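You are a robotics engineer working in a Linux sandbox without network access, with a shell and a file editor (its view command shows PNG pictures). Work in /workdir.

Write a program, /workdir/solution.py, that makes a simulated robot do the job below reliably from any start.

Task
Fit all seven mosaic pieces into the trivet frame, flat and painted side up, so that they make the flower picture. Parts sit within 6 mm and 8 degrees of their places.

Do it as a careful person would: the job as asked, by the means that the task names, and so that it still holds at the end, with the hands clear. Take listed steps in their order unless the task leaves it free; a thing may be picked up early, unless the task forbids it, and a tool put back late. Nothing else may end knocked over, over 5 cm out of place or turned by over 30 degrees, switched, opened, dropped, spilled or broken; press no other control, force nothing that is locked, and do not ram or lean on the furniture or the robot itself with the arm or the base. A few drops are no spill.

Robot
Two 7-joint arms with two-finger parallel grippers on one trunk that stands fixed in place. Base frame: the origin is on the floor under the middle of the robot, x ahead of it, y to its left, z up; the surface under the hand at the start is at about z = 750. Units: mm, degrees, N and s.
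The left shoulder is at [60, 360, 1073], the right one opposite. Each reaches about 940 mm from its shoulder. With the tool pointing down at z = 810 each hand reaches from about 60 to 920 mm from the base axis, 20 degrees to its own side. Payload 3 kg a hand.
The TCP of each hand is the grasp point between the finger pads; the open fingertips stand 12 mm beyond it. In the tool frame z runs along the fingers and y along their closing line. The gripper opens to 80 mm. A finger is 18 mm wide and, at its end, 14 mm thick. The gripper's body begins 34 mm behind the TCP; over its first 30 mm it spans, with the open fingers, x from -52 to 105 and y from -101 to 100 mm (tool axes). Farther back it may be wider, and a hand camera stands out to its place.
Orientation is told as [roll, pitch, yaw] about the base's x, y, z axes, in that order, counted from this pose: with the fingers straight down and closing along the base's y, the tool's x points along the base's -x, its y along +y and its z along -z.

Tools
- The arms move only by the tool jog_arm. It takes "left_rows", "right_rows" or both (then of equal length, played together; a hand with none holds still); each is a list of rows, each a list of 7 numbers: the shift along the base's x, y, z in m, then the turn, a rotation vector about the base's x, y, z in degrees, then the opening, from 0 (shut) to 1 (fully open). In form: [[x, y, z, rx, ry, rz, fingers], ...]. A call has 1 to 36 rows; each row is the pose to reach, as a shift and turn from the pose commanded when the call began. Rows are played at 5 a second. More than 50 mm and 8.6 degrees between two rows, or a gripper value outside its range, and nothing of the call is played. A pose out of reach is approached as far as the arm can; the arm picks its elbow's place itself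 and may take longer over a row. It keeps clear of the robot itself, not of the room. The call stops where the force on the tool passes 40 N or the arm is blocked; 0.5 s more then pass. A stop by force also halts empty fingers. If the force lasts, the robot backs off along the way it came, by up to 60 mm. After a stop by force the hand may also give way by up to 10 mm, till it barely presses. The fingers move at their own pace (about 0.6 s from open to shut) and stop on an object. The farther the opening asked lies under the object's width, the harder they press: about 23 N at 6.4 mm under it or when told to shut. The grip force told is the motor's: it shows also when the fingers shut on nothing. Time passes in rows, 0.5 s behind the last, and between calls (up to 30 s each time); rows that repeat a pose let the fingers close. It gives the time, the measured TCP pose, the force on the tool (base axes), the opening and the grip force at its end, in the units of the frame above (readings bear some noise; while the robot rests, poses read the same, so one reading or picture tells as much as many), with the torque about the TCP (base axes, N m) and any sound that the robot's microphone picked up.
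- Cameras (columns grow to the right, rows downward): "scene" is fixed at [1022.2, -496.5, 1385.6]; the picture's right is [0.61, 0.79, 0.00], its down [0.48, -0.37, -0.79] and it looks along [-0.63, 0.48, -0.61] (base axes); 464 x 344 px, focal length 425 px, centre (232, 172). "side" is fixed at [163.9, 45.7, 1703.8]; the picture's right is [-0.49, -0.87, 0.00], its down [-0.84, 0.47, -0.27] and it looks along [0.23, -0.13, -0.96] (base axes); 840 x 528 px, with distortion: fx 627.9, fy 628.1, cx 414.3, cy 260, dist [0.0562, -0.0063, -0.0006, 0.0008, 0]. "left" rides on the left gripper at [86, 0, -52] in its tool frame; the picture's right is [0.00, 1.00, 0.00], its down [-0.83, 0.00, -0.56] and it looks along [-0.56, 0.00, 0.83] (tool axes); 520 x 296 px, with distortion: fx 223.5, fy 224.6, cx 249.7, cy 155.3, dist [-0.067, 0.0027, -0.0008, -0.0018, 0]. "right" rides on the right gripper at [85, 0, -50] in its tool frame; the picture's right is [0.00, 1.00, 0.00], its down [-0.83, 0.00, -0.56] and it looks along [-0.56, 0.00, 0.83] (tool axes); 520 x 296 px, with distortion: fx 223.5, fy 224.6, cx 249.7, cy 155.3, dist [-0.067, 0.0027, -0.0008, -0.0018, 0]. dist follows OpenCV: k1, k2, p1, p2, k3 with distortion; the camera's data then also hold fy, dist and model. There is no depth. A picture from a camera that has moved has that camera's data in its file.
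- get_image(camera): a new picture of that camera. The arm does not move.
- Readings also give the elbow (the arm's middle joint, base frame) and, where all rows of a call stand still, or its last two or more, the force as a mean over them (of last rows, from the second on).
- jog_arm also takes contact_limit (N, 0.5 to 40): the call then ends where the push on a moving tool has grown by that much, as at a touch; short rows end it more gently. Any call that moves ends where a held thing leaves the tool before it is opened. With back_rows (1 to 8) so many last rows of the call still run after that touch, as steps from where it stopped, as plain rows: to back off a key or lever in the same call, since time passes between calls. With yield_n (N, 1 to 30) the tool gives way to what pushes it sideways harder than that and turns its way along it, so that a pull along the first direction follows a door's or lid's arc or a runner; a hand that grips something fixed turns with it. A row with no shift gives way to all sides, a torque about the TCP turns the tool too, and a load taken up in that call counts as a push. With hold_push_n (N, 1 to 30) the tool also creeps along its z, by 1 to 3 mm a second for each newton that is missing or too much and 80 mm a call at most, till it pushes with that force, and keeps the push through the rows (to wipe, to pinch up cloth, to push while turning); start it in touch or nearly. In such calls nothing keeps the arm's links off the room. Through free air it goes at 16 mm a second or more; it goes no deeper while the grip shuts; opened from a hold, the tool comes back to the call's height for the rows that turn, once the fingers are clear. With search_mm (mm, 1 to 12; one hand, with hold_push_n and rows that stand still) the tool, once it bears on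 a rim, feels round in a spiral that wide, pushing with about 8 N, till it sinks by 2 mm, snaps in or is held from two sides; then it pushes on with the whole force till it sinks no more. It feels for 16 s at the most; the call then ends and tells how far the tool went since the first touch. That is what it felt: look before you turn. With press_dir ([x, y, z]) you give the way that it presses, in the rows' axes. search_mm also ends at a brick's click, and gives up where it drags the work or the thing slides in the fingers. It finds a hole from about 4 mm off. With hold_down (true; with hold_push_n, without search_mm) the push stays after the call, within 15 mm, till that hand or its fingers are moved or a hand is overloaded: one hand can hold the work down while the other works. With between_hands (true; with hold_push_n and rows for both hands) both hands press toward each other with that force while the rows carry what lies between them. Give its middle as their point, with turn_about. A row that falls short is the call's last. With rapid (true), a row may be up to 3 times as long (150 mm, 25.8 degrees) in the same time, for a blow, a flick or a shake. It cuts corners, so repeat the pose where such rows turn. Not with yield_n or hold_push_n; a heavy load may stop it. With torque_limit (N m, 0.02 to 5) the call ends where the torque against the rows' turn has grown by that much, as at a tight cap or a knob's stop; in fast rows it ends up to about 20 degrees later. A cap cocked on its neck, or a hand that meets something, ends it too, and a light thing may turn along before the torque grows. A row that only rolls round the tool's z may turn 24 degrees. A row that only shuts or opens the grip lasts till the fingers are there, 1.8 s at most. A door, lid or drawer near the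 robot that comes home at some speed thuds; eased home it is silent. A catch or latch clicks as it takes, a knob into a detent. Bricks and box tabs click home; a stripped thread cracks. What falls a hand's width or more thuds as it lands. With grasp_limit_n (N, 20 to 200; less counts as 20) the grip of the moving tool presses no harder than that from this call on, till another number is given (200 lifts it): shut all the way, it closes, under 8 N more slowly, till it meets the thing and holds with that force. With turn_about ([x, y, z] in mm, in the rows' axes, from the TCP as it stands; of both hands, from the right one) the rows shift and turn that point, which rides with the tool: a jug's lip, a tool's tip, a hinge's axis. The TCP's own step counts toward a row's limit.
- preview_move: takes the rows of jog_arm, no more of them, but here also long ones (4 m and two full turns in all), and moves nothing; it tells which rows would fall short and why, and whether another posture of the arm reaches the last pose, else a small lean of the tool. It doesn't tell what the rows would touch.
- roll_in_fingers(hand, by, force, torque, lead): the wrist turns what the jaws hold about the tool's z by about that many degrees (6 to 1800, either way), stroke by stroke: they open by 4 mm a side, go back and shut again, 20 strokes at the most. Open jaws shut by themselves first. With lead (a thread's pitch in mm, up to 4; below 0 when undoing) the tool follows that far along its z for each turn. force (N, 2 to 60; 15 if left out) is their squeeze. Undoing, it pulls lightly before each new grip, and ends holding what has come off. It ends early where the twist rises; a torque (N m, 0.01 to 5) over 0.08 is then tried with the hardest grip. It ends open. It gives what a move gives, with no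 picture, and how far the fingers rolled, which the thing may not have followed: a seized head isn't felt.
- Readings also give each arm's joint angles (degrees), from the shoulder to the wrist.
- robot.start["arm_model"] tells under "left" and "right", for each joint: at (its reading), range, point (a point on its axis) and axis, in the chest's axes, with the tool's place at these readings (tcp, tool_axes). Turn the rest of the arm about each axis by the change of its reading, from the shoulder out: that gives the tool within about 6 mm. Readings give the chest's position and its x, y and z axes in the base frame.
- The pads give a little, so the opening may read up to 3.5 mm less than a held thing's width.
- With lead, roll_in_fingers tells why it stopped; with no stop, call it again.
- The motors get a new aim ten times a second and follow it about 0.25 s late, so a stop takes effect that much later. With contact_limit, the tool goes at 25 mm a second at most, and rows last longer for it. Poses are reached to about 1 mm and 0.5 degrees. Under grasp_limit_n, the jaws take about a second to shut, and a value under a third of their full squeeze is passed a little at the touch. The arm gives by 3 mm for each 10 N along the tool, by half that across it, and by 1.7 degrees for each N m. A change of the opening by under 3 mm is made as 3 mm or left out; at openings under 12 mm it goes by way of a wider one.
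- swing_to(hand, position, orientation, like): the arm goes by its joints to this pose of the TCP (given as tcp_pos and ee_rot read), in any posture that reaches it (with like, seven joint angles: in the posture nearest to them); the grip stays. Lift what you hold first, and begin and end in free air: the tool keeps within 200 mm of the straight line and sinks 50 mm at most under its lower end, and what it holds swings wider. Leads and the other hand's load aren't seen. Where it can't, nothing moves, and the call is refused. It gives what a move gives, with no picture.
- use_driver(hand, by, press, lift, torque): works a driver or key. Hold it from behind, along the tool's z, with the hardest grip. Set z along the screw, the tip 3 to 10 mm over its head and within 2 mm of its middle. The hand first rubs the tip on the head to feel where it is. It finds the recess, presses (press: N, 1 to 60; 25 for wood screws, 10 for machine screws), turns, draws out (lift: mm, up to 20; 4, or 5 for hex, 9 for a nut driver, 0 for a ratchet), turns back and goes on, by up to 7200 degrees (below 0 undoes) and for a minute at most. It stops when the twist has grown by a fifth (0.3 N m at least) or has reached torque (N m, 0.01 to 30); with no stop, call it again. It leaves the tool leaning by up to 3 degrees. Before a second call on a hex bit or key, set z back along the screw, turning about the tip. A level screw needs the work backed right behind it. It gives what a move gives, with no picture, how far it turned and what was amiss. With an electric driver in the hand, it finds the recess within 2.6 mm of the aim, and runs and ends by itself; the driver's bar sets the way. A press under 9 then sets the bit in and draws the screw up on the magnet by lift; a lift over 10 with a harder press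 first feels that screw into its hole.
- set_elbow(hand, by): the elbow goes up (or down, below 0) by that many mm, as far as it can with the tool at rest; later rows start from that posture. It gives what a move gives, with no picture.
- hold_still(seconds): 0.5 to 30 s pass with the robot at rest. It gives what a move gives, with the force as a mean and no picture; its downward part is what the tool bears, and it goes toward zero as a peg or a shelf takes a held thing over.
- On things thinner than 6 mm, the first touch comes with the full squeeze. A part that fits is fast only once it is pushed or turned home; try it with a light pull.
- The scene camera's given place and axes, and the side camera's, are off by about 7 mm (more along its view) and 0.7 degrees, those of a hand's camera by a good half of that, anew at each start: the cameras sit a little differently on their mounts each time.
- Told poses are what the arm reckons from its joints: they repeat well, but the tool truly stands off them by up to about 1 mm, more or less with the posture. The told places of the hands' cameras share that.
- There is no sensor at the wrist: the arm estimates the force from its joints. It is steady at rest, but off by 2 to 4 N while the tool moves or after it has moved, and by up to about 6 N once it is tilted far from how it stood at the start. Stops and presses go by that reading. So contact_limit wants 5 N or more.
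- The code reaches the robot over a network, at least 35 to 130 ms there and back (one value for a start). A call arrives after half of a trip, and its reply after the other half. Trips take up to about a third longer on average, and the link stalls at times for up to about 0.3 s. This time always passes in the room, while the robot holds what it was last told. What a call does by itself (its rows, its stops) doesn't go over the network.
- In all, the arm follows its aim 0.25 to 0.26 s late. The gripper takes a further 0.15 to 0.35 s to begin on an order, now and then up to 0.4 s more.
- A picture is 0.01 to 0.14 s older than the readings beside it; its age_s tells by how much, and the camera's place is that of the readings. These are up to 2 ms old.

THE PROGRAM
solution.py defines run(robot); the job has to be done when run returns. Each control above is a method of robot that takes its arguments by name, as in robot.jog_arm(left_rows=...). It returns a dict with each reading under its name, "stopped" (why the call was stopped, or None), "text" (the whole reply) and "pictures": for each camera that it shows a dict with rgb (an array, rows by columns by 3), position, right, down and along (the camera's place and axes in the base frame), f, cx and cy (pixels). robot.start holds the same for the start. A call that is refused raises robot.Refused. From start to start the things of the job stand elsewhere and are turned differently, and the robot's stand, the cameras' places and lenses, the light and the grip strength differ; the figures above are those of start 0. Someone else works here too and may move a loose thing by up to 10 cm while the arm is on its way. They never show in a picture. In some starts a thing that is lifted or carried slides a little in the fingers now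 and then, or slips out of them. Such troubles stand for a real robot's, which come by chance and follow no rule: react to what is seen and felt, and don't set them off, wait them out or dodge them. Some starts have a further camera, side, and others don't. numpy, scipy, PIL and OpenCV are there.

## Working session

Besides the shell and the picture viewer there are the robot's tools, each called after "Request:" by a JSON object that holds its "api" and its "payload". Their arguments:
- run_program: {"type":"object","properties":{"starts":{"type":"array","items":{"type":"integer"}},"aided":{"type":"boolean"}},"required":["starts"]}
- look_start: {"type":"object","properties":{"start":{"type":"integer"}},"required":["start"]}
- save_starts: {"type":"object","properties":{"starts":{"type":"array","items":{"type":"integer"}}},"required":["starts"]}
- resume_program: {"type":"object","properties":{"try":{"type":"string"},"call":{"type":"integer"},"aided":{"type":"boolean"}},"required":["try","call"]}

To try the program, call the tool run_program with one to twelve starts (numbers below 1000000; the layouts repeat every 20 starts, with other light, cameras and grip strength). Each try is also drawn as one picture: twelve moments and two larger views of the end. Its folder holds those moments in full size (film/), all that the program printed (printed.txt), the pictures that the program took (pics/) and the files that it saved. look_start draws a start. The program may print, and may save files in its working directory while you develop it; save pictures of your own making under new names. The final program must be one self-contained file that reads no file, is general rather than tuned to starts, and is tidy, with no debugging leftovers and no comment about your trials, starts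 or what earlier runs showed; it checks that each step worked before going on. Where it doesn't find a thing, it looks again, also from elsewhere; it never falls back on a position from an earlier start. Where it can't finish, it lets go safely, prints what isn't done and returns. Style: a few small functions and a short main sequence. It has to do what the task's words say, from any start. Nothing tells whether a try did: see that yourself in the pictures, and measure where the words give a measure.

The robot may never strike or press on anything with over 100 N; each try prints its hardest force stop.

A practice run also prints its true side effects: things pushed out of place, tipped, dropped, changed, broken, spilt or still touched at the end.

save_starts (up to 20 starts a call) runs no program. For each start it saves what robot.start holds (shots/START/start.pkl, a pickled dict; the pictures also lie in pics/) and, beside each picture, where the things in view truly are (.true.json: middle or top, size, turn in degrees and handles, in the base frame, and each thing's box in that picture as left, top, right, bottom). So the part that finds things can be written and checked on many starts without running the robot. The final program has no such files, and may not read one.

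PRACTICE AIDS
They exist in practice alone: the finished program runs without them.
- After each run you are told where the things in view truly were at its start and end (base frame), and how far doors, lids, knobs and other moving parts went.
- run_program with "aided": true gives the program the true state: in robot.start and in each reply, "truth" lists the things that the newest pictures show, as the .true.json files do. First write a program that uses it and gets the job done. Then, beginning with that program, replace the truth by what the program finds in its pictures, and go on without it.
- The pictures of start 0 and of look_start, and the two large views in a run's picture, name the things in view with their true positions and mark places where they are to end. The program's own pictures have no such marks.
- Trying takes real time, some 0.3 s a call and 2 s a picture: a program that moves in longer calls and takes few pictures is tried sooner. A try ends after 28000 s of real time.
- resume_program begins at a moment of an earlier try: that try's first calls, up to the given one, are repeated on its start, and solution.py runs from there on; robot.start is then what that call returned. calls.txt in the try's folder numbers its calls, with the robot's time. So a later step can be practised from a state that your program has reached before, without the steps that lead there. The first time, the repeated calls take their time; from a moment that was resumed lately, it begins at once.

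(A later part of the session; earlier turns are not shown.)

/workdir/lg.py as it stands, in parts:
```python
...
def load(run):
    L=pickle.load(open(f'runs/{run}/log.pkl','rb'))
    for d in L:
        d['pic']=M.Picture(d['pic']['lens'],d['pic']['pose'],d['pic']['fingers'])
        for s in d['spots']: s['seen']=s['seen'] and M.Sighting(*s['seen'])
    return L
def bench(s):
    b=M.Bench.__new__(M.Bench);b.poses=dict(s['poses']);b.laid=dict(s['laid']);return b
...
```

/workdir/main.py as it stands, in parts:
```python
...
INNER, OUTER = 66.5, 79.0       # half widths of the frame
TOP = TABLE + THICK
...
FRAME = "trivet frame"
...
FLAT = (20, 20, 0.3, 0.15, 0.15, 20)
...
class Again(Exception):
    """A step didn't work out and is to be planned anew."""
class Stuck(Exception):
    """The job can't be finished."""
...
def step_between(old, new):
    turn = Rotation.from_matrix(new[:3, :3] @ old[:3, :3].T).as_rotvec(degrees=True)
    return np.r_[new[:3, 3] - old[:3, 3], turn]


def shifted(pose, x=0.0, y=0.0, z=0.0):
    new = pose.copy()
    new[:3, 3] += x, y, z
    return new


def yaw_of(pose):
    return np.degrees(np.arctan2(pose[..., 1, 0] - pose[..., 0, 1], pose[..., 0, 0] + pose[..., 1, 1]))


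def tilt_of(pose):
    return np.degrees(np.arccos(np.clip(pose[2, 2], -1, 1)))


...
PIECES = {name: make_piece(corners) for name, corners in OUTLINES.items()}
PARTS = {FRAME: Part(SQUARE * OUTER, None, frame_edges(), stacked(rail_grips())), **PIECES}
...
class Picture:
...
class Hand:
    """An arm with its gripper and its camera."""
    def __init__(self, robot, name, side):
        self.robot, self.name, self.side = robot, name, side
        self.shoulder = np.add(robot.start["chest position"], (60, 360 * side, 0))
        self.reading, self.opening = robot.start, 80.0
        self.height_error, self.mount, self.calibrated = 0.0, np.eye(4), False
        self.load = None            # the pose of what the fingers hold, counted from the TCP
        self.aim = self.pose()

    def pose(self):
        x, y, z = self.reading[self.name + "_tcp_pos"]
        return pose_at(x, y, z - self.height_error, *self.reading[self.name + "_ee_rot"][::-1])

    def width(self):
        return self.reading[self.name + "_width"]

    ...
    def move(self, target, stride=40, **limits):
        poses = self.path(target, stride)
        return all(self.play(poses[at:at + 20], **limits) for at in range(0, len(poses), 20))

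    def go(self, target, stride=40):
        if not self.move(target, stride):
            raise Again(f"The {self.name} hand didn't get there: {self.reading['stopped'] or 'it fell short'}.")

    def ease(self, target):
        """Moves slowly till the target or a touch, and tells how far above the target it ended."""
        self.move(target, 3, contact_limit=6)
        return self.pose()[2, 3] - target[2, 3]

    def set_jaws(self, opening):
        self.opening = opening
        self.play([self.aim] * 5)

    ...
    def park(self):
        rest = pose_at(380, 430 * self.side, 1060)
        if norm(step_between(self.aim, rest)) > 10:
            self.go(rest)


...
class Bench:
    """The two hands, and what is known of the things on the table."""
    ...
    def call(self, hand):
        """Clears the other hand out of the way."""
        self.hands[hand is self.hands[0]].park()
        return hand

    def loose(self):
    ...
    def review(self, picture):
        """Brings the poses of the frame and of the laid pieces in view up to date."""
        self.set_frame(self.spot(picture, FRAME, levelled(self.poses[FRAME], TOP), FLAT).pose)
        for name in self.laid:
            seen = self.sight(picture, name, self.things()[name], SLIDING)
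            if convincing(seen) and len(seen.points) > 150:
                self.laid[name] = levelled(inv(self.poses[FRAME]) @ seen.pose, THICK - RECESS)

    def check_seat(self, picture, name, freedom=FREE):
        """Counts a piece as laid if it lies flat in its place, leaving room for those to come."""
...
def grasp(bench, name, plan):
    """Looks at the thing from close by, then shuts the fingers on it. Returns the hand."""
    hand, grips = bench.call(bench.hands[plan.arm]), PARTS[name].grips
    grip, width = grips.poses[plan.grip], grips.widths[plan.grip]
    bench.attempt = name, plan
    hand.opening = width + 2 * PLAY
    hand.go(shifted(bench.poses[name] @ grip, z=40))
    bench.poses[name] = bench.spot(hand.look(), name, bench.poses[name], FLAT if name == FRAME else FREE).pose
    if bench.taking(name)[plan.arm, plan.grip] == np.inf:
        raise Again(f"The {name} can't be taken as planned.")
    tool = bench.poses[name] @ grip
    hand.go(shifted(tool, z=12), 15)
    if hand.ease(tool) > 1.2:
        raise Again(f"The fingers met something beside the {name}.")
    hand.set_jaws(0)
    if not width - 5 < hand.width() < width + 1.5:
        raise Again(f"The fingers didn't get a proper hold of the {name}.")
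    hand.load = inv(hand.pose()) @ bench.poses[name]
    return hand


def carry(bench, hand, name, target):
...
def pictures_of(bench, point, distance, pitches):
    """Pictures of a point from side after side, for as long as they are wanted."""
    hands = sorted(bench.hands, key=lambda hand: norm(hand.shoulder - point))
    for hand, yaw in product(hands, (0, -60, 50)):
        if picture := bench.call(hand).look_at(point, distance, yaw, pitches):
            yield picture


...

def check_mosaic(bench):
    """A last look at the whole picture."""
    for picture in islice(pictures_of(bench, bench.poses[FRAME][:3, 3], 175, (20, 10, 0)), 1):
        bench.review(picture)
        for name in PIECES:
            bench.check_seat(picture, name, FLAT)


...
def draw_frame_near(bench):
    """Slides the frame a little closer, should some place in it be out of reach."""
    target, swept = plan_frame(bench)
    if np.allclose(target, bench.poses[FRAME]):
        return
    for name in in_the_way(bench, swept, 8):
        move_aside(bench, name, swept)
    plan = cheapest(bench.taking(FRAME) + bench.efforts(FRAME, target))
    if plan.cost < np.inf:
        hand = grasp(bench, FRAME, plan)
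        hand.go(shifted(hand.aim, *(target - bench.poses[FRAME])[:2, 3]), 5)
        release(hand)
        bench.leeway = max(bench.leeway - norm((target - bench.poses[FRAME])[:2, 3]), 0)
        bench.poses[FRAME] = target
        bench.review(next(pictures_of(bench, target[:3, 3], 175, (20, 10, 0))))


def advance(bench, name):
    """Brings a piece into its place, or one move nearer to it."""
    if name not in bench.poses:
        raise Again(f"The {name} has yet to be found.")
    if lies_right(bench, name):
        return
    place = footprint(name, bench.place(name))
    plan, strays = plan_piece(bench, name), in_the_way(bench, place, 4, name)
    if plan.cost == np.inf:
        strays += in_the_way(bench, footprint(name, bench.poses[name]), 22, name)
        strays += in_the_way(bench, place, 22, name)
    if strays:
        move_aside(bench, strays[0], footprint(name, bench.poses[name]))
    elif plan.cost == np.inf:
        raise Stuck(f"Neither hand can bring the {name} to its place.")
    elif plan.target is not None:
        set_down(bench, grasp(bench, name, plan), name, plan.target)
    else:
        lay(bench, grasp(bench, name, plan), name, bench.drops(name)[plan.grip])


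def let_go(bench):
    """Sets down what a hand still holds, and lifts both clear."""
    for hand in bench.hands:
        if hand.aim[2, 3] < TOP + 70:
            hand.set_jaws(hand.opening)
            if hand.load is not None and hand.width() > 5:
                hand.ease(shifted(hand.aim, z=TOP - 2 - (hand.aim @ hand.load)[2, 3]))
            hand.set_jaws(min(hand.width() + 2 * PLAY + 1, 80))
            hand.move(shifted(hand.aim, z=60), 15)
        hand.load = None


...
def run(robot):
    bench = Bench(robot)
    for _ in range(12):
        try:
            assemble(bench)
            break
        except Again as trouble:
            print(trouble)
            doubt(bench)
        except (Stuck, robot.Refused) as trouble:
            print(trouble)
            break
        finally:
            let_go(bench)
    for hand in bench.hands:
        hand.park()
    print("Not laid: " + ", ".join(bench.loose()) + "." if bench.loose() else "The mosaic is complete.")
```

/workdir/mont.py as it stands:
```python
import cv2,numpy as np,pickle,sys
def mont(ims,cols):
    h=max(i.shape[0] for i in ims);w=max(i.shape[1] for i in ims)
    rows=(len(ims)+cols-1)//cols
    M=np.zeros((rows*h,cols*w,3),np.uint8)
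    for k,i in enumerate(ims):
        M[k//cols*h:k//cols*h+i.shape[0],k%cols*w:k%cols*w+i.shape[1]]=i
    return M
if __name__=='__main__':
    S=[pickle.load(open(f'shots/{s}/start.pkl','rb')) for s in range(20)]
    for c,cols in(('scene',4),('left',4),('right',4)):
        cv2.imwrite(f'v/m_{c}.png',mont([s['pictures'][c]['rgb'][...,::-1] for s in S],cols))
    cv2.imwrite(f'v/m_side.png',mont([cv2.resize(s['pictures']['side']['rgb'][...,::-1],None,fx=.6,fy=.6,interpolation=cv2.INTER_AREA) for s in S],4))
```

```bash
cd /workdir && cp main.py main_v1.py && python - <<'EOF'
s=open('main.py').read()
def rep(a,b):
    global s
    assert s.count(a)==1,(s.count(a),a)
    s=s.replace(a,b)
rep('''        self.load = None            # the pose of what the fingers hold, counted from the TCP
''','''        self.load = None            # the pose of what the fingers hold, counted from the TCP
        self.source = None          # the hand's pose when it took that up
''')
rep('''        if norm(step_between(self.aim, rest)) > 10:
            self.go(rest)
''','''        return norm(step_between(self.aim, rest)) < 10 or self.move(rest)
''')
rep('''        self.hands[hand is self.hands[0]].park()
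        return hand
''','''        if not self.hands[hand is self.hands[0]].park():
            raise Again(f"The {hand.name} hand has no free way.")
        return hand
''')
rep('''    hand.load = inv(hand.pose()) @ bench.poses[name]
    return hand

''','''    hand.load, hand.source = inv(hand.pose()) @ bench.poses[name], hand.aim
    return hand

''')
rep('''def check_mosaic(bench):
    """A last look at the whole picture."""
    for picture in islice(pictures_of(bench, bench.poses[FRAME][:3, 3], 175, (20, 10, 0)), 1):
        bench.review(picture)
        for name in PIECES:
            bench.check_seat(picture, name, FLAT)
''','''def look_at_frame(bench):
    for picture in pictures_of(bench, bench.poses[FRAME][:3, 3], 175, (20, 10, 0)):
        bench.review(picture)
        return picture
    raise Stuck("The frame is out of reach.")


def check_mosaic(bench):
    """A last look at the whole picture."""
    picture = look_at_frame(bench)
    for name in PIECES:
        bench.check_seat(picture, name, FLAT)
''')
rep('''        bench.review(next(pictures_of(bench, target[:3, 3], 175, (20, 10, 0))))
''','''        look_at_frame(bench)
''')
rep('''    """Sets down what a hand still holds, and lifts both clear."""
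    for hand in bench.hands:
        if hand.aim[2, 3] < TOP + 70:
            hand.set_jaws(hand.opening)
            if hand.load is not None and hand.width() > 5:
                hand.ease(shifted(hand.aim, z=TOP - 2 - (hand.aim @ hand.load)[2, 3]))
''','''    """Puts back a piece that a hand still holds, and lifts both hands clear."""
    for hand in bench.hands:
        if hand.aim[2, 3] < TOP + 70:
            hand.set_jaws(hand.opening)
            if hand.load is not None and hand.width() > 2 * (OUTER - INNER):
                hand.move(shifted(hand.aim, z=max(hand.source[2, 3] + 30 - hand.aim[2, 3], 0)), 12)
                hand.move(shifted(hand.source, z=30), 25)
                hand.ease(shifted(hand.source, z=-4))
''')
rep('''    if name not in bench.poses:
        raise Again(f"The {name} has yet to be found.")
''','''    bench.attempt = None
    if name not in bench.poses:
        raise Again(f"The {name} has yet to be found.")
''')
rep('for _ in range(12):\n        try:','for _ in range(20):\n        try:')
open('main.py','w').write(s)
EOF
cat > debug.txt <<'EOF'


# ======== debug
import pickle, time, builtins
np.set_printoptions(suppress=True, precision=1, linewidth=200)
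LOG = []; CALLS = [0]; TRUTH = [None]; DBG = open('dbg.txt', 'w')
def dbg(*a): builtins.print(*a, file=DBG, flush=True)
def print(*a): builtins.print(f'[{CALLS[0]}]', *[str(x)[:130] for x in a]); dbg('!!!', *a)
def _wrap(fn, before=None, after=None):
    def w(*a, **k):
        if before: before(*a, **k)
        r = fn(*a, **k)
        if after: after(r, *a, **k)
        return r
    return w
def _p(pose): return f"({pose[0,3]:.1f},{pose[1,3]:.1f},{pose[2,3]:.1f} yaw {yaw_of(pose):.1f} tilt {tilt_of(pose):.1f})"
def _look(r, h):
    CALLS[0] += 1; LOG.append(dict(hand=h.name, pic=Picture(r.lens, r.pose.copy(), r.fingers), tool=h.pose(), spots=[], truth=TRUTH[0], call=CALLS[0])); LOG[-1]['pic'].rgb = None
Hand.look = _wrap(Hand.look, None, _look)
def _play(r, h, poses, **k):
    CALLS[0] += 1
    if h.reading['stopped'] or not r: dbg(f"    [{CALLS[0]}] stop:", str(h.reading['stopped'])[:90], step_between(poses[-1], h.pose()), h.reading[h.name + '_contact_force'], 'w', h.width())
Hand.play = _wrap(Hand.play, None, _play)
Hand.ease = _wrap(Hand.ease, None, lambda r, h, t: dbg(f"    [{CALLS[0]}] ease", step_between(t, h.pose()), 'F', h.reading[h.name + '_contact_force'], 'w', h.width()))
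_spot = Bench.spot
def _spot2(b, pic, name, guess, *a):
    rec = dict(name=name, guess=guess, poses=dict(b.poses), laid=dict(b.laid), seen=None); LOG[-1]['spots'].append(rec)
    r = rec['seen'] = _spot(b, pic, name, guess, *a)
    dbg(f"    pic{len(LOG)-1} {name:13} {r.score:.2f}/{r.outline:.2f} n{len(r.points)}", step_between(guess, r.pose), _p(r.pose))
    return r
Bench.spot = _spot2
def _grasp(b, name, plan):
    g = PARTS[name].grips
    dbg(f"[{CALLS[0]}] t={max(h.reading['clock'] for h in b.hands)} GRASP {name} {b.hands[plan.arm].name} cost {plan.cost:.1f} w {g.widths[plan.grip]:.1f} grip", _p(g.poses[plan.grip]), 'to', 'place' if plan.target is None else _p(plan.target))
grasp = _wrap(grasp, _grasp, lambda h, *a: dbg('    width', h.width(), h.reading[h.name + '_gripper_force'], 'yaw', round(yaw_of(h.aim))))
entry = _wrap(entry, None, lambda r, b, n: dbg('    entry', step_between(PIECES[n].home, inv(b.poses[FRAME]) @ r)))
survey = _wrap(survey, None, lambda r, b: dbg(f'[{CALLS[0]}] SURVEY', *[f"\n    {n} {_p(p)}" for n, p in b.poses.items()], list(b.laid)))
calibrate = _wrap(calibrate, None, lambda r, b, h: dbg('CALIB', h.name, round(h.height_error, 2), step_between(np.eye(4), h.mount).round(2).tolist()))
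Bench.check_seat = _wrap(Bench.check_seat, None, lambda r, b, *a: dbg('    LAID', *[f"{n[:5]}{step_between(PIECES[n].home, s)[[0, 1, 5]]}" for n, s in b.laid.items()]))
_run = run
def run(robot):
    t = time.time()
    class R:
        start = robot.start; Refused = robot.Refused
        def jog_arm(self, **k): return robot.jog_arm(**k)
        def get_image(self, **k):
            r = robot.get_image(**k); TRUTH[0] = r.get('truth'); return r
    try: _run(R())
    finally:
        pickle.dump([{**d, 'pic': vars(d['pic']), 'spots': [{**s, 'seen': s['seen'] and tuple(s['seen'])} for s in d['spots']]} for d in LOG], open('log.pkl', 'wb'))
        print('real', round(time.time() - t), 'cpu', round(time.process_time()), 'pictures', len(LOG))
EOF
cat main.py debug.txt > solution.py && python -c "
import ast;ast.parse(open('solution.py').read())"; nproc; df -h /workdir | tail -1
```

```text
2
/dev/vda        252G  2.0G   80G   3% /
```

Request:
{"api": "run_program", "payload": {"starts": [2,3,5,6,8,10,11,12], "aided": true}}

```text
start 2: the program ran to its end; ended at 452 s after 220 calls; force stops 0; side effects: none; picture: runs/011_start2/film.png
truly, at the start (base frame, mm): trivet frame middle [706.0, 103.0, 756.0], turned -93.0 degrees; mosaic piece middle [661.0, -147.0, 756.0], turned 69.0 degrees; mosaic piece middle [604.0, -284.0, 756.0], turned 43.0 degrees; mosaic piece middle [772.0, 239.0, 756.0], turned -174.0 degrees; mosaic piece middle [624.0, 262.0, 756.0], turned 60.0 degrees; mosaic piece middle [587.0, 356.0, 756.0], turned -40.0 degrees; mosaic piece middle [742.0, -283.0, 756.0], turned 125.0 degrees; mosaic piece middle [652.0, -51.0, 756.0], turned 172.0 degrees
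truly, at the end (base frame, mm): trivet frame middle [706.0, 103.0, 756.0], turned -93.0 degrees; mosaic piece middle [703.0, 99.0, 764.0], turned -92.0 degrees; mosaic piece middle [745.0, 139.0, 764.0], turned -93.0 degrees; mosaic piece middle [751.0, 88.0, 764.0], turned -93.0 degrees; mosaic piece middle [732.0, 58.0, 764.0], turned -92.0 degrees; mosaic piece middle [668.0, 66.0, 764.0], turned -93.0 degrees; mosaic piece middle [663.0, 125.0, 764.0], turned -92.0 degrees; mosaic piece middle [681.0, 147.0, 764.0], turned -93.0 degrees
truly, parts that move: lighter trigger slides from 0 (shut) to 8 (open) mm: -0 at the start, -0 to -0 on the way, -0 at the end; pink booklet cover turns from 0 (shut) to 178 (open) degrees: -0 at the start, -0 to -0 on the way, -0 at the end
[44] The trivet frame isn't seen where it was expected.
[59] The trivet frame isn't seen where it was expected.
[220] The mosaic is complete.
[220] real 678 cpu 116 pictures 58

start 3: the program ran to its end; ended at 327 s after 166 calls; force stops 0; side effects: none; picture: runs/011_start3/film.png
truly, at the start (base frame, mm): trivet frame middle [692.0, 177.0, 756.0], turned -95.0 degrees; mosaic piece middle [604.0, -150.0, 756.0], turned 17.0 degrees; mosaic piece middle [773.0, 25.0, 756.0], turned 175.0 degrees; mosaic piece middle [752.0, 347.0, 756.0], turned 65.0 degrees; mosaic piece middle [655.0, 381.0, 756.0], turned -180.0 degrees; mosaic piece middle [578.0, 321.0, 756.0], turned 0.0 degrees; mosaic piece middle [711.0, -125.0, 756.0], turned 116.0 degrees; mosaic piece middle [566.0, 27.0, 756.0], turned -15.0 degrees; new tea light middle [880.0, 260.0, 761.0], turned -90.0 degrees; new tea light middle [892.0, 315.0, 761.0], turned -90.0 degrees
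truly, at the end (base frame, mm): trivet frame middle [693.0, 177.0, 756.0], turned -95.0 degrees; mosaic piece middle [689.0, 174.0, 764.0], turned -97.0 degrees; mosaic piece middle [733.0, 214.0, 764.0], turned -95.0 degrees; mosaic piece middle [736.0, 161.0, 764.0], turned -96.0 degrees; mosaic piece middle [716.0, 131.0, 764.0], turned -96.0 degrees; mosaic piece middle [651.0, 142.0, 764.0], turned -95.0 degrees; mosaic piece middle [651.0, 203.0, 764.0], turned -96.0 degrees; mosaic piece middle [670.0, 223.0, 764.0], turned -96.0 degrees
truly, parts that move: lighter trigger slides from 0 (shut) to 8 (open) mm: -0 at the start, -0 to -0 on the way, -0 at the end; pink booklet cover turns from 0 (shut) to 178 (open) degrees: -0 at the start, -0 to -0 on the way, -0 at the end
[166] The mosaic is complete.
[166] real 518 cpu 59 pictures 41

start 5: the program ran to its end; ended at 1852 s after 946 calls; force stops 0; side effects: none; picture: runs/011_start5/film.png
truly, at the start (base frame, mm): trivet frame middle [751.0, 68.0, 756.0], turned -9.0 degrees; mosaic piece middle [588.0, -139.0, 756.0], turned -74.0 degrees; mosaic piece middle [763.0, -97.0, 756.0], turned 13.0 degrees; mosaic piece middle [728.0, 380.0, 756.0], turned 150.0 degrees; mosaic piece middle [738.0, 230.0, 756.0], turned -116.0 degrees; mosaic piece middle [591.0, 399.0, 756.0], turned 54.0 degrees; mosaic piece middle [778.0, -224.0, 756.0], turned -103.0 degrees; mosaic piece middle [626.0, 248.0, 756.0], turned 34.0 degrees
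truly, at the end (base frame, mm): trivet frame middle [741.0, 70.0, 756.0], turned -8.0 degrees; mosaic piece middle [737.0, 67.0, 764.0], turned -98.0 degrees; mosaic piece middle [783.0, 102.0, 764.0], turned -98.0 degrees; mosaic piece middle [783.0, 50.0, 764.0], turned -98.0 degrees; mosaic piece middle [761.0, 23.0, 764.0], turned -98.0 degrees; mosaic piece middle [699.0, 37.0, 764.0], turned -98.0 degrees; mosaic piece middle [699.0, 97.0, 764.0], turned -98.0 degrees; mosaic piece middle [721.0, 117.0, 764.0], turned -97.0 degrees
truly, parts that move: lighter trigger slides from 0 (shut) to 8 (open) mm: -0 at the start, -0 to -0 on the way, -0 at the end; pink booklet cover turns from 0 (shut) to 178 (open) degrees: -0 at the start, -0 to -0 on the way, -0 at the end
[407] The three dots doesn't go in.
[445] The three dots doesn't go in.
[492] The three dots doesn't go in.
[530] The three dots doesn't go in.
[563] The trivet frame isn't seen where it was expected.
[589] The three dots can't be taken as planned.
[625] The trivet frame isn't seen where it was expected.
[665] The trivet frame isn't seen where it was expected.
[734] The trivet frame isn't seen where it was expected.
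[758] The trivet frame isn't seen where it was expected.
[782] The trivet frame isn't seen where it was expected.
[806] The trivet frame isn't seen where it was expected.
[830] The trivet frame isn't seen where it was expected.
[881] The top petals doesn't go in.
[946] The mosaic is complete.
[946] real 2518 cpu 440 pictures 243

start 6: the program ran to its end; ended at 446 s after 219 calls; force stops 0; side effects: none; picture: runs/011_start6/film.png
truly, at the start (base frame, mm): trivet frame middle [692.0, 21.0, 756.0], turned -170.0 degrees; mosaic piece middle [595.0, -353.0, 756.0], turned 95.0 degrees; mosaic piece middle [545.0, 40.0, 756.0], turned 18.0 degrees; mosaic piece middle [683.0, 247.0, 756.0], turned -140.0 degrees; mosaic piece middle [684.0, 160.0, 756.0], turned -91.0 degrees; mosaic piece middle [565.0, 197.0, 756.0], turned -162.0 degrees; mosaic piece middle [704.0, -225.0, 756.0], turned 57.0 degrees; mosaic piece middle [560.0, -193.0, 756.0], turned 130.0 degrees; new tea light middle [842.0, 165.0, 761.0], turned -90.0 degrees; new tea light middle [830.0, 110.0, 761.0], turned -90.0 degrees; candle snuffer middle [948.0, 211.0, 759.0], turned -90.0 degrees; amber candle holder middle [900.0, 50.0, 767.0], turned -90.0 degrees
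truly, at the end (base frame, mm): trivet frame middle [692.0, 22.0, 756.0], turned -170.0 degrees; mosaic piece middle [690.0, 18.0, 764.0], turned -80.0 degrees; mosaic piece middle [722.0, 67.0, 764.0], turned -81.0 degrees; mosaic piece middle [738.0, 18.0, 764.0], turned -80.0 degrees; mosaic piece middle [727.0, -16.0, 764.0], turned -80.0 degrees; mosaic piece middle [662.0, -23.0, 764.0], turned -80.0 degrees; mosaic piece middle [645.0, 36.0, 764.0], turned -81.0 degrees; mosaic piece middle [658.0, 60.0, 764.0], turned -80.0 degrees
truly, parts that move: lighter trigger slides from 0 (shut) to 8 (open) mm: -0 at the start, -0 to -0 on the way, -0 at the end; pink booklet cover turns from 0 (shut) to 178 (open) degrees: -0 at the start, -0 to -0 on the way, -0 at the end
[143] The stem isn't seen where it was expected.
[168] The stem isn't seen where it was expected.
[219] The mosaic is complete.
[219] real 707 cpu 85 pictures 53

start 8: the program ran to its end; ended at 415 s after 202 calls; force stops 0; side effects: none; picture: runs/011_start8/film.png
truly, at the start (base frame, mm): trivet frame middle [664.0, 126.0, 756.0], turned -94.0 degrees; mosaic piece middle [521.0, 11.0, 756.0], turned -87.0 degrees; mosaic piece middle [553.0, -108.0, 756.0], turned 11.0 degrees; mosaic piece middle [559.0, 374.0, 756.0], turned -68.0 degrees; mosaic piece middle [592.0, 286.0, 756.0], turned 95.0 degrees; mosaic piece middle [681.0, 369.0, 756.0], turned 110.0 degrees; mosaic piece middle [666.0, -95.0, 756.0], turned -19.0 degrees; mosaic piece middle [487.0, 172.0, 756.0], turned 36.0 degrees; new tea light middle [780.0, 260.0, 761.0], turned -90.0 degrees; new tea light middle [792.0, 315.0, 761.0], turned -90.0 degrees; amber candle holder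 middle [850.0, 200.0, 767.0], turned -90.0 degrees; candle snuffer middle [898.0, 361.0, 759.0], turned -90.0 degrees; lid middle [955.0, -90.0, 969.0], turned -50.0 degrees; pink booklet cover middle [837.0, -260.0, 753.0], turned to -0.0 degrees (shut 0.0, open 178.0); pink booklet middle [837.0, -259.0, 751.0], turned -98.0 degrees
truly, at the end (base frame, mm): trivet frame middle [663.0, 125.0, 756.0], turned -93.0 degrees; mosaic piece middle [659.0, 122.0, 764.0], turned -92.0 degrees; mosaic piece middle [701.0, 164.0, 764.0], turned -92.0 degrees; mosaic piece middle [706.0, 112.0, 764.0], turned -92.0 degrees; mosaic piece middle [689.0, 80.0, 764.0], turned -93.0 degrees; mosaic piece middle [624.0, 88.0, 764.0], turned -93.0 degrees; mosaic piece middle [619.0, 148.0, 764.0], turned -93.0 degrees; mosaic piece middle [638.0, 170.0, 764.0], turned -92.0 degrees
truly, parts that move: pink booklet cover turns from 0 (shut) to 178 (open) degrees: -0 at the start, -0 to -0 on the way, -0 at the end; lighter trigger slides from 0 (shut) to 8 (open) mm: -0 at the start, -0 to -0 on the way, -0 at the end
[64] The left hand didn't get there: stopped in row 4 (left hand): the held thing left the tool; the commanded pose is now the measured
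[140] The trivet frame isn't seen where it was expected.
[202] The mosaic is complete.
[202] real 635 cpu 103 pictures 50

start 10: the program ran to its end; ended at 1305 s after 580 calls; force stops 0; side effects: none; picture: runs/011_start10/film.png
truly, at the start (base frame, mm): trivet frame middle [748.0, -9.0, 756.0], turned 13.0 degrees; mosaic piece middle [583.0, 2.0, 756.0], turned -20.0 degrees; mosaic piece middle [752.0, 169.0, 756.0], turned -55.0 degrees; mosaic piece middle [762.0, 295.0, 756.0], turned 65.0 degrees; mosaic piece middle [654.0, 158.0, 756.0], turned 9.0 degrees; mosaic piece middle [675.0, 263.0, 756.0], turned -168.0 degrees; mosaic piece middle [647.0, -179.0, 756.0], turned -97.0 degrees; mosaic piece middle [599.0, -350.0, 756.0], turned -84.0 degrees; new tea light middle [892.0, 215.0, 761.0], turned -90.0 degrees; new tea light middle [880.0, 160.0, 761.0], turned -90.0 degrees; candle snuffer middle [998.0, 261.0, 759.0], turned -90.0 degrees
truly, at the end (base frame, mm): trivet frame middle [723.0, 14.0, 756.0], turned 13.0 degrees; mosaic piece middle [583.0, 2.0, 756.0], turned -20.0 degrees; mosaic piece middle [752.0, 59.0, 764.0], turned -77.0 degrees; mosaic piece middle [772.0, 288.0, 756.0], turned 65.0 degrees; mosaic piece middle [760.0, -21.0, 764.0], turned -77.0 degrees; mosaic piece middle [696.0, -33.0, 764.0], turned -77.0 degrees; mosaic piece middle [647.0, -179.0, 756.0], turned -97.0 degrees; mosaic piece middle [686.0, 50.0, 764.0], turned -77.0 degrees
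truly, parts that move: lighter trigger slides from 0 (shut) to 8 (open) mm: -0 at the start, -0 to -0 on the way, -0 at the end; pink booklet cover turns from 0 (shut) to 178 (open) degrees: -0 at the start, -0 to -0 on the way, -0 at the end
[55] The two dots isn't seen where it was expected.
[122] The three dots doesn't go in.
[142] The fingers met something beside the trivet frame.
[222] The trivet frame isn't seen where it was expected.
[246] The trivet frame isn't seen where it was expected.
[270] The trivet frame isn't seen where it was expected.
[294] The trivet frame isn't seen where it was expected.
[330] The top petals doesn't go in.
[348] The trivet frame isn't seen where it was expected.
[362] The trivet frame isn't seen where it was expected.
[388] The trivet frame isn't seen where it was expected.
[412] The trivet frame isn't seen where it was expected.
[458] The trivet frame isn't seen where it was expected.
[476] The trivet frame isn't seen where it was expected.
[490] The trivet frame isn't seen where it was expected.
[516] The trivet frame isn't seen where it was expected.
[530] The trivet frame isn't seen where it was expected.
[546] The trivet frame isn't seen where it was expected.
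[560] The trivet frame isn't seen where it was expected.
[576] The trivet frame isn't seen where it was expected.
[580] Not laid: top petals, stem, flower centre.
[580] real 1935 cpu 367 pictures 166

start 11: the program ran to its end; ended at 697 s after 296 calls; force stops 0; side effects: none; picture: runs/011_start11/film.png
truly, at the start (base frame, mm): trivet frame middle [707.0, -23.0, 756.0], turned -4.0 degrees; mosaic piece middle [536.0, -136.0, 756.0], turned -158.0 degrees; mosaic piece middle [593.0, -358.0, 756.0], turned 142.0 degrees; mosaic piece middle [687.0, 141.0, 756.0], turned -149.0 degrees; mosaic piece middle [549.0, -36.0, 756.0], turned -77.0 degrees; mosaic piece middle [578.0, 136.0, 756.0], turned 26.0 degrees; mosaic piece middle [717.0, -313.0, 756.0], turned 129.0 degrees; mosaic piece middle [635.0, -209.0, 756.0], turned -17.0 degrees
truly, at the end (base frame, mm): trivet frame middle [706.0, -23.0, 756.0], turned -4.0 degrees; mosaic piece middle [536.0, -136.0, 756.0], turned -158.0 degrees; mosaic piece middle [746.0, 15.0, 764.0], turned -95.0 degrees; mosaic piece middle [687.0, 141.0, 756.0], turned -149.0 degrees; mosaic piece middle [674.0, -58.0, 776.0], turned -88.0 degrees; mosaic piece middle [666.0, -59.0, 764.0], turned -94.0 degrees; mosaic piece middle [717.0, -313.0, 756.0], turned 129.0 degrees; mosaic piece middle [635.0, -209.0, 756.0], turned -17.0 degrees
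truly, parts that move: lighter trigger slides from 0 (shut) to 8 (open) mm: -0 at the start, -0 to -0 on the way, -0 at the end; pink booklet cover turns from 0 (shut) to 178 (open) degrees: -0 at the start, -0 to -0 on the way, -0 at the end
[98] The three dots doesn't go in.
[135] The three dots doesn't go in.
[182] The right hand didn't get there: stopped in row 8 (right hand): the held thing left the tool; the commanded pose is now the measur
[273] The three dots has yet to be found.
[295] The side petals is in the way and can't be moved.
[296] Not laid: three dots, side petals, leaves, top petals, stem, flower centre.
[296] real 1104 cpu 225 pictures 87

start 12: the program ran to its end; ended at 923 s after 390 calls; force stops 0; side effects: none; picture: runs/011_start12/film.png
truly, at the start (base frame, mm): trivet frame middle [606.0, -47.0, 756.0], turned -76.0 degrees; mosaic piece middle [594.0, -354.0, 756.0], turned 166.0 degrees; mosaic piece middle [731.0, -189.0, 756.0], turned -113.0 degrees; mosaic piece middle [654.0, 191.0, 756.0], turned -168.0 degrees; mosaic piece middle [538.0, 210.0, 756.0], turned -6.0 degrees; mosaic piece middle [680.0, 106.0, 756.0], turned 143.0 degrees; mosaic piece middle [719.0, -327.0, 756.0], turned 46.0 degrees; mosaic piece middle [560.0, -227.0, 756.0], turned -68.0 degrees; new tea light middle [830.0, 60.0, 761.0], turned -90.0 degrees; new tea light middle [842.0, 115.0, 761.0], turned -90.0 degrees; amber candle holder middle [900.0, 0.0, 767.0], turned -90.0 degrees; candle snuffer middle [948.0, 161.0, 759.0], turned -90.0 degrees
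truly, at the end (base frame, mm): trivet frame middle [606.0, -47.0, 756.0], turned -76.0 degrees; mosaic piece middle [594.0, -354.0, 756.0], turned 166.0 degrees; mosaic piece middle [633.0, 1.0, 764.0], turned -76.0 degrees; mosaic piece middle [654.0, 191.0, 756.0], turned -168.0 degrees; mosaic piece middle [643.0, -83.0, 764.0], turned -76.0 degrees; mosaic piece middle [579.0, -94.0, 764.0], turned -76.0 degrees; mosaic piece middle [719.0, -327.0, 756.0], turned 46.0 degrees; mosaic piece middle [566.0, -150.0, 764.0], turned -65.0 degrees
truly, parts that move: lighter trigger slides from 0 (shut) to 8 (open) mm: -0 at the start, -0 to -0 on the way, -0 at the end; pink booklet cover turns from 0 (shut) to 178 (open) degrees: -0 at the start, -0 to -0 on the way, -0 at the end
[103] The left hand didn't get there: stopped in row 8 (left hand): the held thing left the tool; the commanded pose is now the measured
[138] The right hand didn't get there: stopped in row 6 (right hand): the held thing left the tool; the commanded pose is now the measur
[155] The leaves can't be taken as planned.
[168] The leaves isn't seen where it was expected.
[182] The fingers didn't get a proper hold of the leaves.
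[199] The leaves isn't seen where it was expected.
[212] The leaves isn't seen where it was expected.
[223] The leaves isn't seen where it was expected.
[235] The leaves isn't seen where it was expected.
[248] The leaves isn't seen where it was expected.
[266] The fingers didn't get a proper hold of the leaves.
[281] The leaves isn't seen where it was expected.
[294] The leaves isn't seen where it was expected.
[309] The fingers didn't get a proper hold of the leaves.
[323] The leaves isn't seen where it was expected.
[337] The leaves isn't seen where it was expected.
[350] The leaves isn't seen where it was expected.
[362] The leaves isn't seen where it was expected.
[375] The leaves isn't seen where it was expected.
[388] The leaves isn't seen where it was expected.
[390] Not laid: leaves, top petals, stem, flower centre.
[390] real 1267 cpu 288 pictures 126
```

```bash
cd /workdir && sed -n 1,200p runs/011_start2/dbg.txt | awk '/SURVEY/{c++} c>=1 && c<=3' | cut -c1-170 | head -60; python - <<'EOF'
import pickle
L=pickle.load(open('/workdir/runs/011_start2/log.pkl','rb'))
print([ (i,d['call']) for i,d in enumerate(L) if any(s['seen'] is None for s in d['spots'])])
print(L[16]['truth'])
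EOF
```

```text
[42] SURVEY 
    trivet frame (927.7,-326.1,762.0 yaw -97.3 tilt 0.0) 
    three dots (585.3,350.2,762.0 yaw -39.1 tilt 0.0) 
    two dots (602.0,-284.1,762.0 yaw 43.5 tilt 0.0) 
    side petals (627.4,261.7,767.2 yaw 60.7 tilt 6.0) 
    leaves (653.4,-57.4,762.0 yaw 172.8 tilt 0.0) 
    stem (742.9,-275.1,762.0 yaw 125.3 tilt 0.0) 
    top petals (773.1,236.1,768.6 yaw -172.9 tilt 1.8) 
    flower centre (657.7,-147.2,762.0 yaw 70.2 tilt 0.0) []
[42] t=102.1 GRASP trivet frame right cost 6.4 w 12.5 grip (25.0,-72.8,9.3 yaw 180.0 tilt 0.0) to place
!!! The trivet frame isn't seen where it was expected.
[57] SURVEY 
    trivet frame (928.2,-326.3,762.0 yaw -97.3 tilt 0.0) 
    two dots (601.9,-284.3,762.0 yaw 43.4 tilt 0.0) 
    three dots (585.3,350.0,762.0 yaw -38.8 tilt 0.0) 
    side petals (626.5,262.8,762.0 yaw 60.8 tilt 0.0) 
    leaves (653.6,-57.4,762.0 yaw 172.8 tilt 0.0) 
    stem (743.2,-275.3,762.0 yaw 125.3 tilt 0.0) 
    top petals (772.9,235.8,769.3 yaw -173.0 tilt 3.4) 
    flower centre (657.9,-147.2,762.0 yaw 70.1 tilt 0.0) []
[57] t=150.2 GRASP trivet frame right cost 11.4 w 12.5 grip (25.0,-72.8,9.3 yaw 180.0 tilt 0.0) to place
!!! The trivet frame isn't seen where it was expected.
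[72] SURVEY 
    trivet frame (708.1,100.7,762.0 yaw -91.8 tilt 0.0) 
    three dots (585.3,349.7,762.0 yaw -38.8 tilt 0.0) 
    side petals (626.9,266.3,762.0 yaw 62.4 tilt 0.0) 
    two dots (602.2,-284.2,762.0 yaw 43.4 tilt 0.0) 
    leaves (653.4,-57.4,762.0 yaw 172.8 tilt 0.0) 
    stem (743.1,-275.3,762.0 yaw 125.3 tilt 0.0) 
    top petals (773.0,235.6,768.8 yaw -172.9 tilt 2.5) 
    flower centre (657.7,-147.2,762.0 yaw 70.0 tilt 0.0) []
[72] t=194.8 GRASP two dots right cost 21.6 w 63.3 grip (-2.6,2.2,6.5 yaw 50.0 tilt 0.0) to (730.8,-34.4,762.0 yaw -60.0 tilt 0.0)
    pic26 two dots      1.00/1.00 n340 [-1.6 -0.2  0.2  0.1 -0.1  0. ] (600.5,-284.4,762.2 yaw 43.4 tilt 0.2)
    [76] ease [-0.1  0.1  0.3 -0.2  0.  -0.1] F [1.2, 1.4, 1.7] w 71.0
    width 62.4 26.1 yaw 93
    pic27 two dots      0.93/0.93 n304 [-1.2  1.   0.4 -0.   0.1  0.4] (729.2,-33.2,791.6 yaw -59.3 tilt 0.2)
    [81] stop: stopped in row 12 (right hand): the force on the tool changed by as much as was asked; the [-0.2 -0.5  1.4 -0.2 -0.1  0.2] [0.4, 1.1, 3.2] w 62.4
    [81] ease [-0.2 -0.5  1.4 -0.2 -0.1  0.2] F [0.4, 1.1, 3.2] w 62.4
    pic28 two dots      1.00/1.00 n341 [-0.2 -0.3  0.5 -0.2  0.   0.2] (730.6,-34.8,762.5 yaw -59.8 tilt 0.2)
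[84] t=222.2 GRASP two dots left cost 3.9 w 63.3 grip (-2.6,2.2,6.5 yaw 50.0 tilt 0.0) to place
    pic29 two dots      0.99/0.99 n338 [ 0.8 -0.1 -0.2 -0.3  0.2  0.2] (731.4,-34.9,762.3 yaw -59.6 tilt 0.5)
    [89] ease [ 0.2  0.5  0.5 -0.  -0.3  0.3] F [0.8, -0.1, 1.7] w 71.0
    width 62.4 26.6 yaw -9
    pic30 two dots      0.94/0.86 n306 [ 1.   0.3  0.3 -0.2 -0.4  0.4] (749.1,142.5,791.3 yaw -91.2 tilt 0.2)
    pic30 trivet frame  0.83/0.83 n133 [-1.6 -2.4 -0.4  0.2  0.1 89.8] (706.5,98.3,761.6 yaw -2.1 tilt 0.2)
    entry [ 1.2 -1.2  0.  -0.   0.   0. ]
    [95] ease [ 0.  -0.3 -0.2  0.2 -0.1 -0.1] F [0.6, 0.0, 1.6] w 62.4
    [96] ease [-0.2  0.2 -0.4  0.2 -0.1 -0.1] F [0.8, 0.0, 1.8] w 62.4
    [97] ease [ 0.1 -0.   1.6 -0.1  0.  -0.3] F [-1.2, 0.8, 5.5] w 62.4
    pic31 trivet frame  0.91/0.91 n181 [ 0.5  3.3  0.9 -0.3  0.1 -0. ] (707.1,101.6,762.9 yaw -92.1 tilt 0.3)
    pic31 two dots      0.99/0.99 n339 [-0.3  0.4  0.9 -0.5  0.3 -0.6] (746.0,139.8,770.4 yaw -92.6 tilt 0.6)
    LAID
    pic32 trivet frame  0.99/0.99 n146 [ 0.1  0.2  0.6 -0.3 -0.   0. ] (707.1,101.8,762.6 yaw -92.1 tilt 0.3)
    pic32 two dots      0.99/1.00 n338 [-0.3  0.  -0.2 -0.2 -0.3  0. ] (745.7,139.8,770.2 yaw -92.6 tilt 0.6)
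    LAID
    pic33 trivet frame  0.87/0.87 n207 [-0.3 -0.3  0.9 -0.1  0.3 -0. ] (706.8,101.5,762.9 yaw -92.1 tilt 0.3)
    pic33 two dots      0.99/0.99 n336 [ 0.1 -0.1  0.1  0.   0.2  0. ] (745.8,139.7,770.3 yaw -92.6 tilt 0.7)
    LAID
[104] t=255.9 GRASP two dots left cost 1.5 w 63.3 grip (-2.6,2.2,6.5 yaw 50.0 tilt 0.0) to place
    pic34 two dots      0.99/0.99 n336 [ 0.1  0.2  0.   0.1 -0.  -0.1] (745.9,139.9,770.4 yaw -92.7 tilt 0.6)
[(16, 44), (21, 59)]
[{'name': 'trivet frame', 'centre': [706.0, 103.0, 756.0], 'size': [158.0, 158.0, 12.0], 'yaw': -93.0, 'tilt': 0, 'foot_top_z': [750.0, 762.0]}, {'name': 'mosaic piece', 'centre': [661.0, -147.0, 756.0], 'size': [64.0, 57.0, 12.0], 'yaw': 69.0, 'tilt': 0, 'foot_top_z': [750.0, 762.0]}, {'name': 'mosaic piece', 'centre': [604.0, -284.0, 756.0], 'size': [50.0, 56.0, 12.0], 'yaw': 43.0, 'tilt': 0, 'foot_top_z': [750.0, 762.0]}, {'name': 'mosaic piece', 'centre': [772.0, 239.0, 756.0], 'size': [68.0, 42.0, 12.0], 'yaw': -174.0, 'tilt': 0, 'foot_top_z': [750.0, 762.0]}, {'name': 'mosaic piece', 'centre': [624.0, 262.0, 756.0], 'size': [44.0, 76.0, 12.0], 'yaw': 60.0, 'tilt': 0, 'foot_top_z': [750.0, 762.0]}, {'name': 'mosaic piece', 'centre': [587.0, 356.0, 756.0], 'size': [53.0, 57.0, 12.0], 'yaw': -40.0, 'tilt': 0, 'foot_top_z': [750.0, 762.0]}, {'name': 'mosaic piece', 'centre': [742.0, -283.0, 756.0], 'size': [76.0, 42.0, 12.0], 'yaw': 125.0, 'tilt': 0, 'foot_top_z': [750.0, 762.0]}, {'name': 'mosaic piece', 'centre': [652.0, -51.0, 756.0], 'size': [44.0, 76.0, 12.0], 'yaw': 172.0, 'tilt': 0, 'foot_top_z': [750.0, 762.0]}, {'name': 'pink booklet cover', 'centre': [937.0, -310.0, 753.0], 'handles': [[931.0, -350.0, 753.0]], 'moves': 'turns', 'axis': [-0.99, 0.14, 0.0], 'pivot': [943.0, -266.0, 752.0], 'now': -0.0, 'shut_open':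 [0.0, 178.0]}, {'name': 'pink booklet', 'centre': [937.0, -309.0, 751.0], 'size': [88.0, 131.0, 2.0], 'yaw': -98.0, 'tilt': 0, 'foot_top_z': [750.0, 752.0]}, {'name': 'ribbed modelling tool', 'centre': [912.0, -427.0, 754.0], 'size': [163.0, 9.0, 8.0], 'yaw': -160.0, 'tilt': 0, 'foot_top_z': [750.0, 758.0]}, {'name': 'yellow clay pellet', 'centre': [975.0, -364.0, 753.0], 'size': [8.0, 9.0, 6.0], 'yaw': -58.0, 'tilt': 0, 'foot_top_z': [750.0, 756.0]}, {'name': 'white clay charm', 'centre': [1005.0, -409.0, 754.0], 'size': [21.0, 21.0, 9.0], 'yaw': -90.0, 'tilt': 0, 'foot_top_z': [750.0, 759.0]}, {'name': 'clay flower', 'centre': [1036.0, -334.0, 769.0], 'size': [88.0, 90.0, 12.0], 'yaw': -90.0, 'tilt': 0, 'foot_top_z': [763.0, 774.0]}, {'name': 'candle glass', 'centre': [1020.0, -252.0, 780.0], 'size': [76.0, 76.0, 60.0], 'yaw': -90.0, 'tilt': 0, 'foot_top_z': [750.0, 810.0]}, {'name': 'tea light', 'centre': [1019.0, -253.0, 765.0], 'size': [40.0, 40.0, 15.0], 'yaw': -90.0, 'tilt': 0, 'foot_top_z': [758.0, 773.0]}]
```

```bash
cd /workdir && python lg.py 011_start2 30:1 31:0 33:0 && python - <<'EOF'
import lg,cv2
from mont import mont
L=lg.load('011_start2')
cv2.imwrite('v/b.png',mont([cv2.resize(L[k]['pic'].lens['rgb'][...,::-1],None,fx=1.7,fy=1.7,interpolation=cv2.INTER_CUBIC) for k in (12,13,14,15)],2))
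EOF
```

```text
(no output)
```

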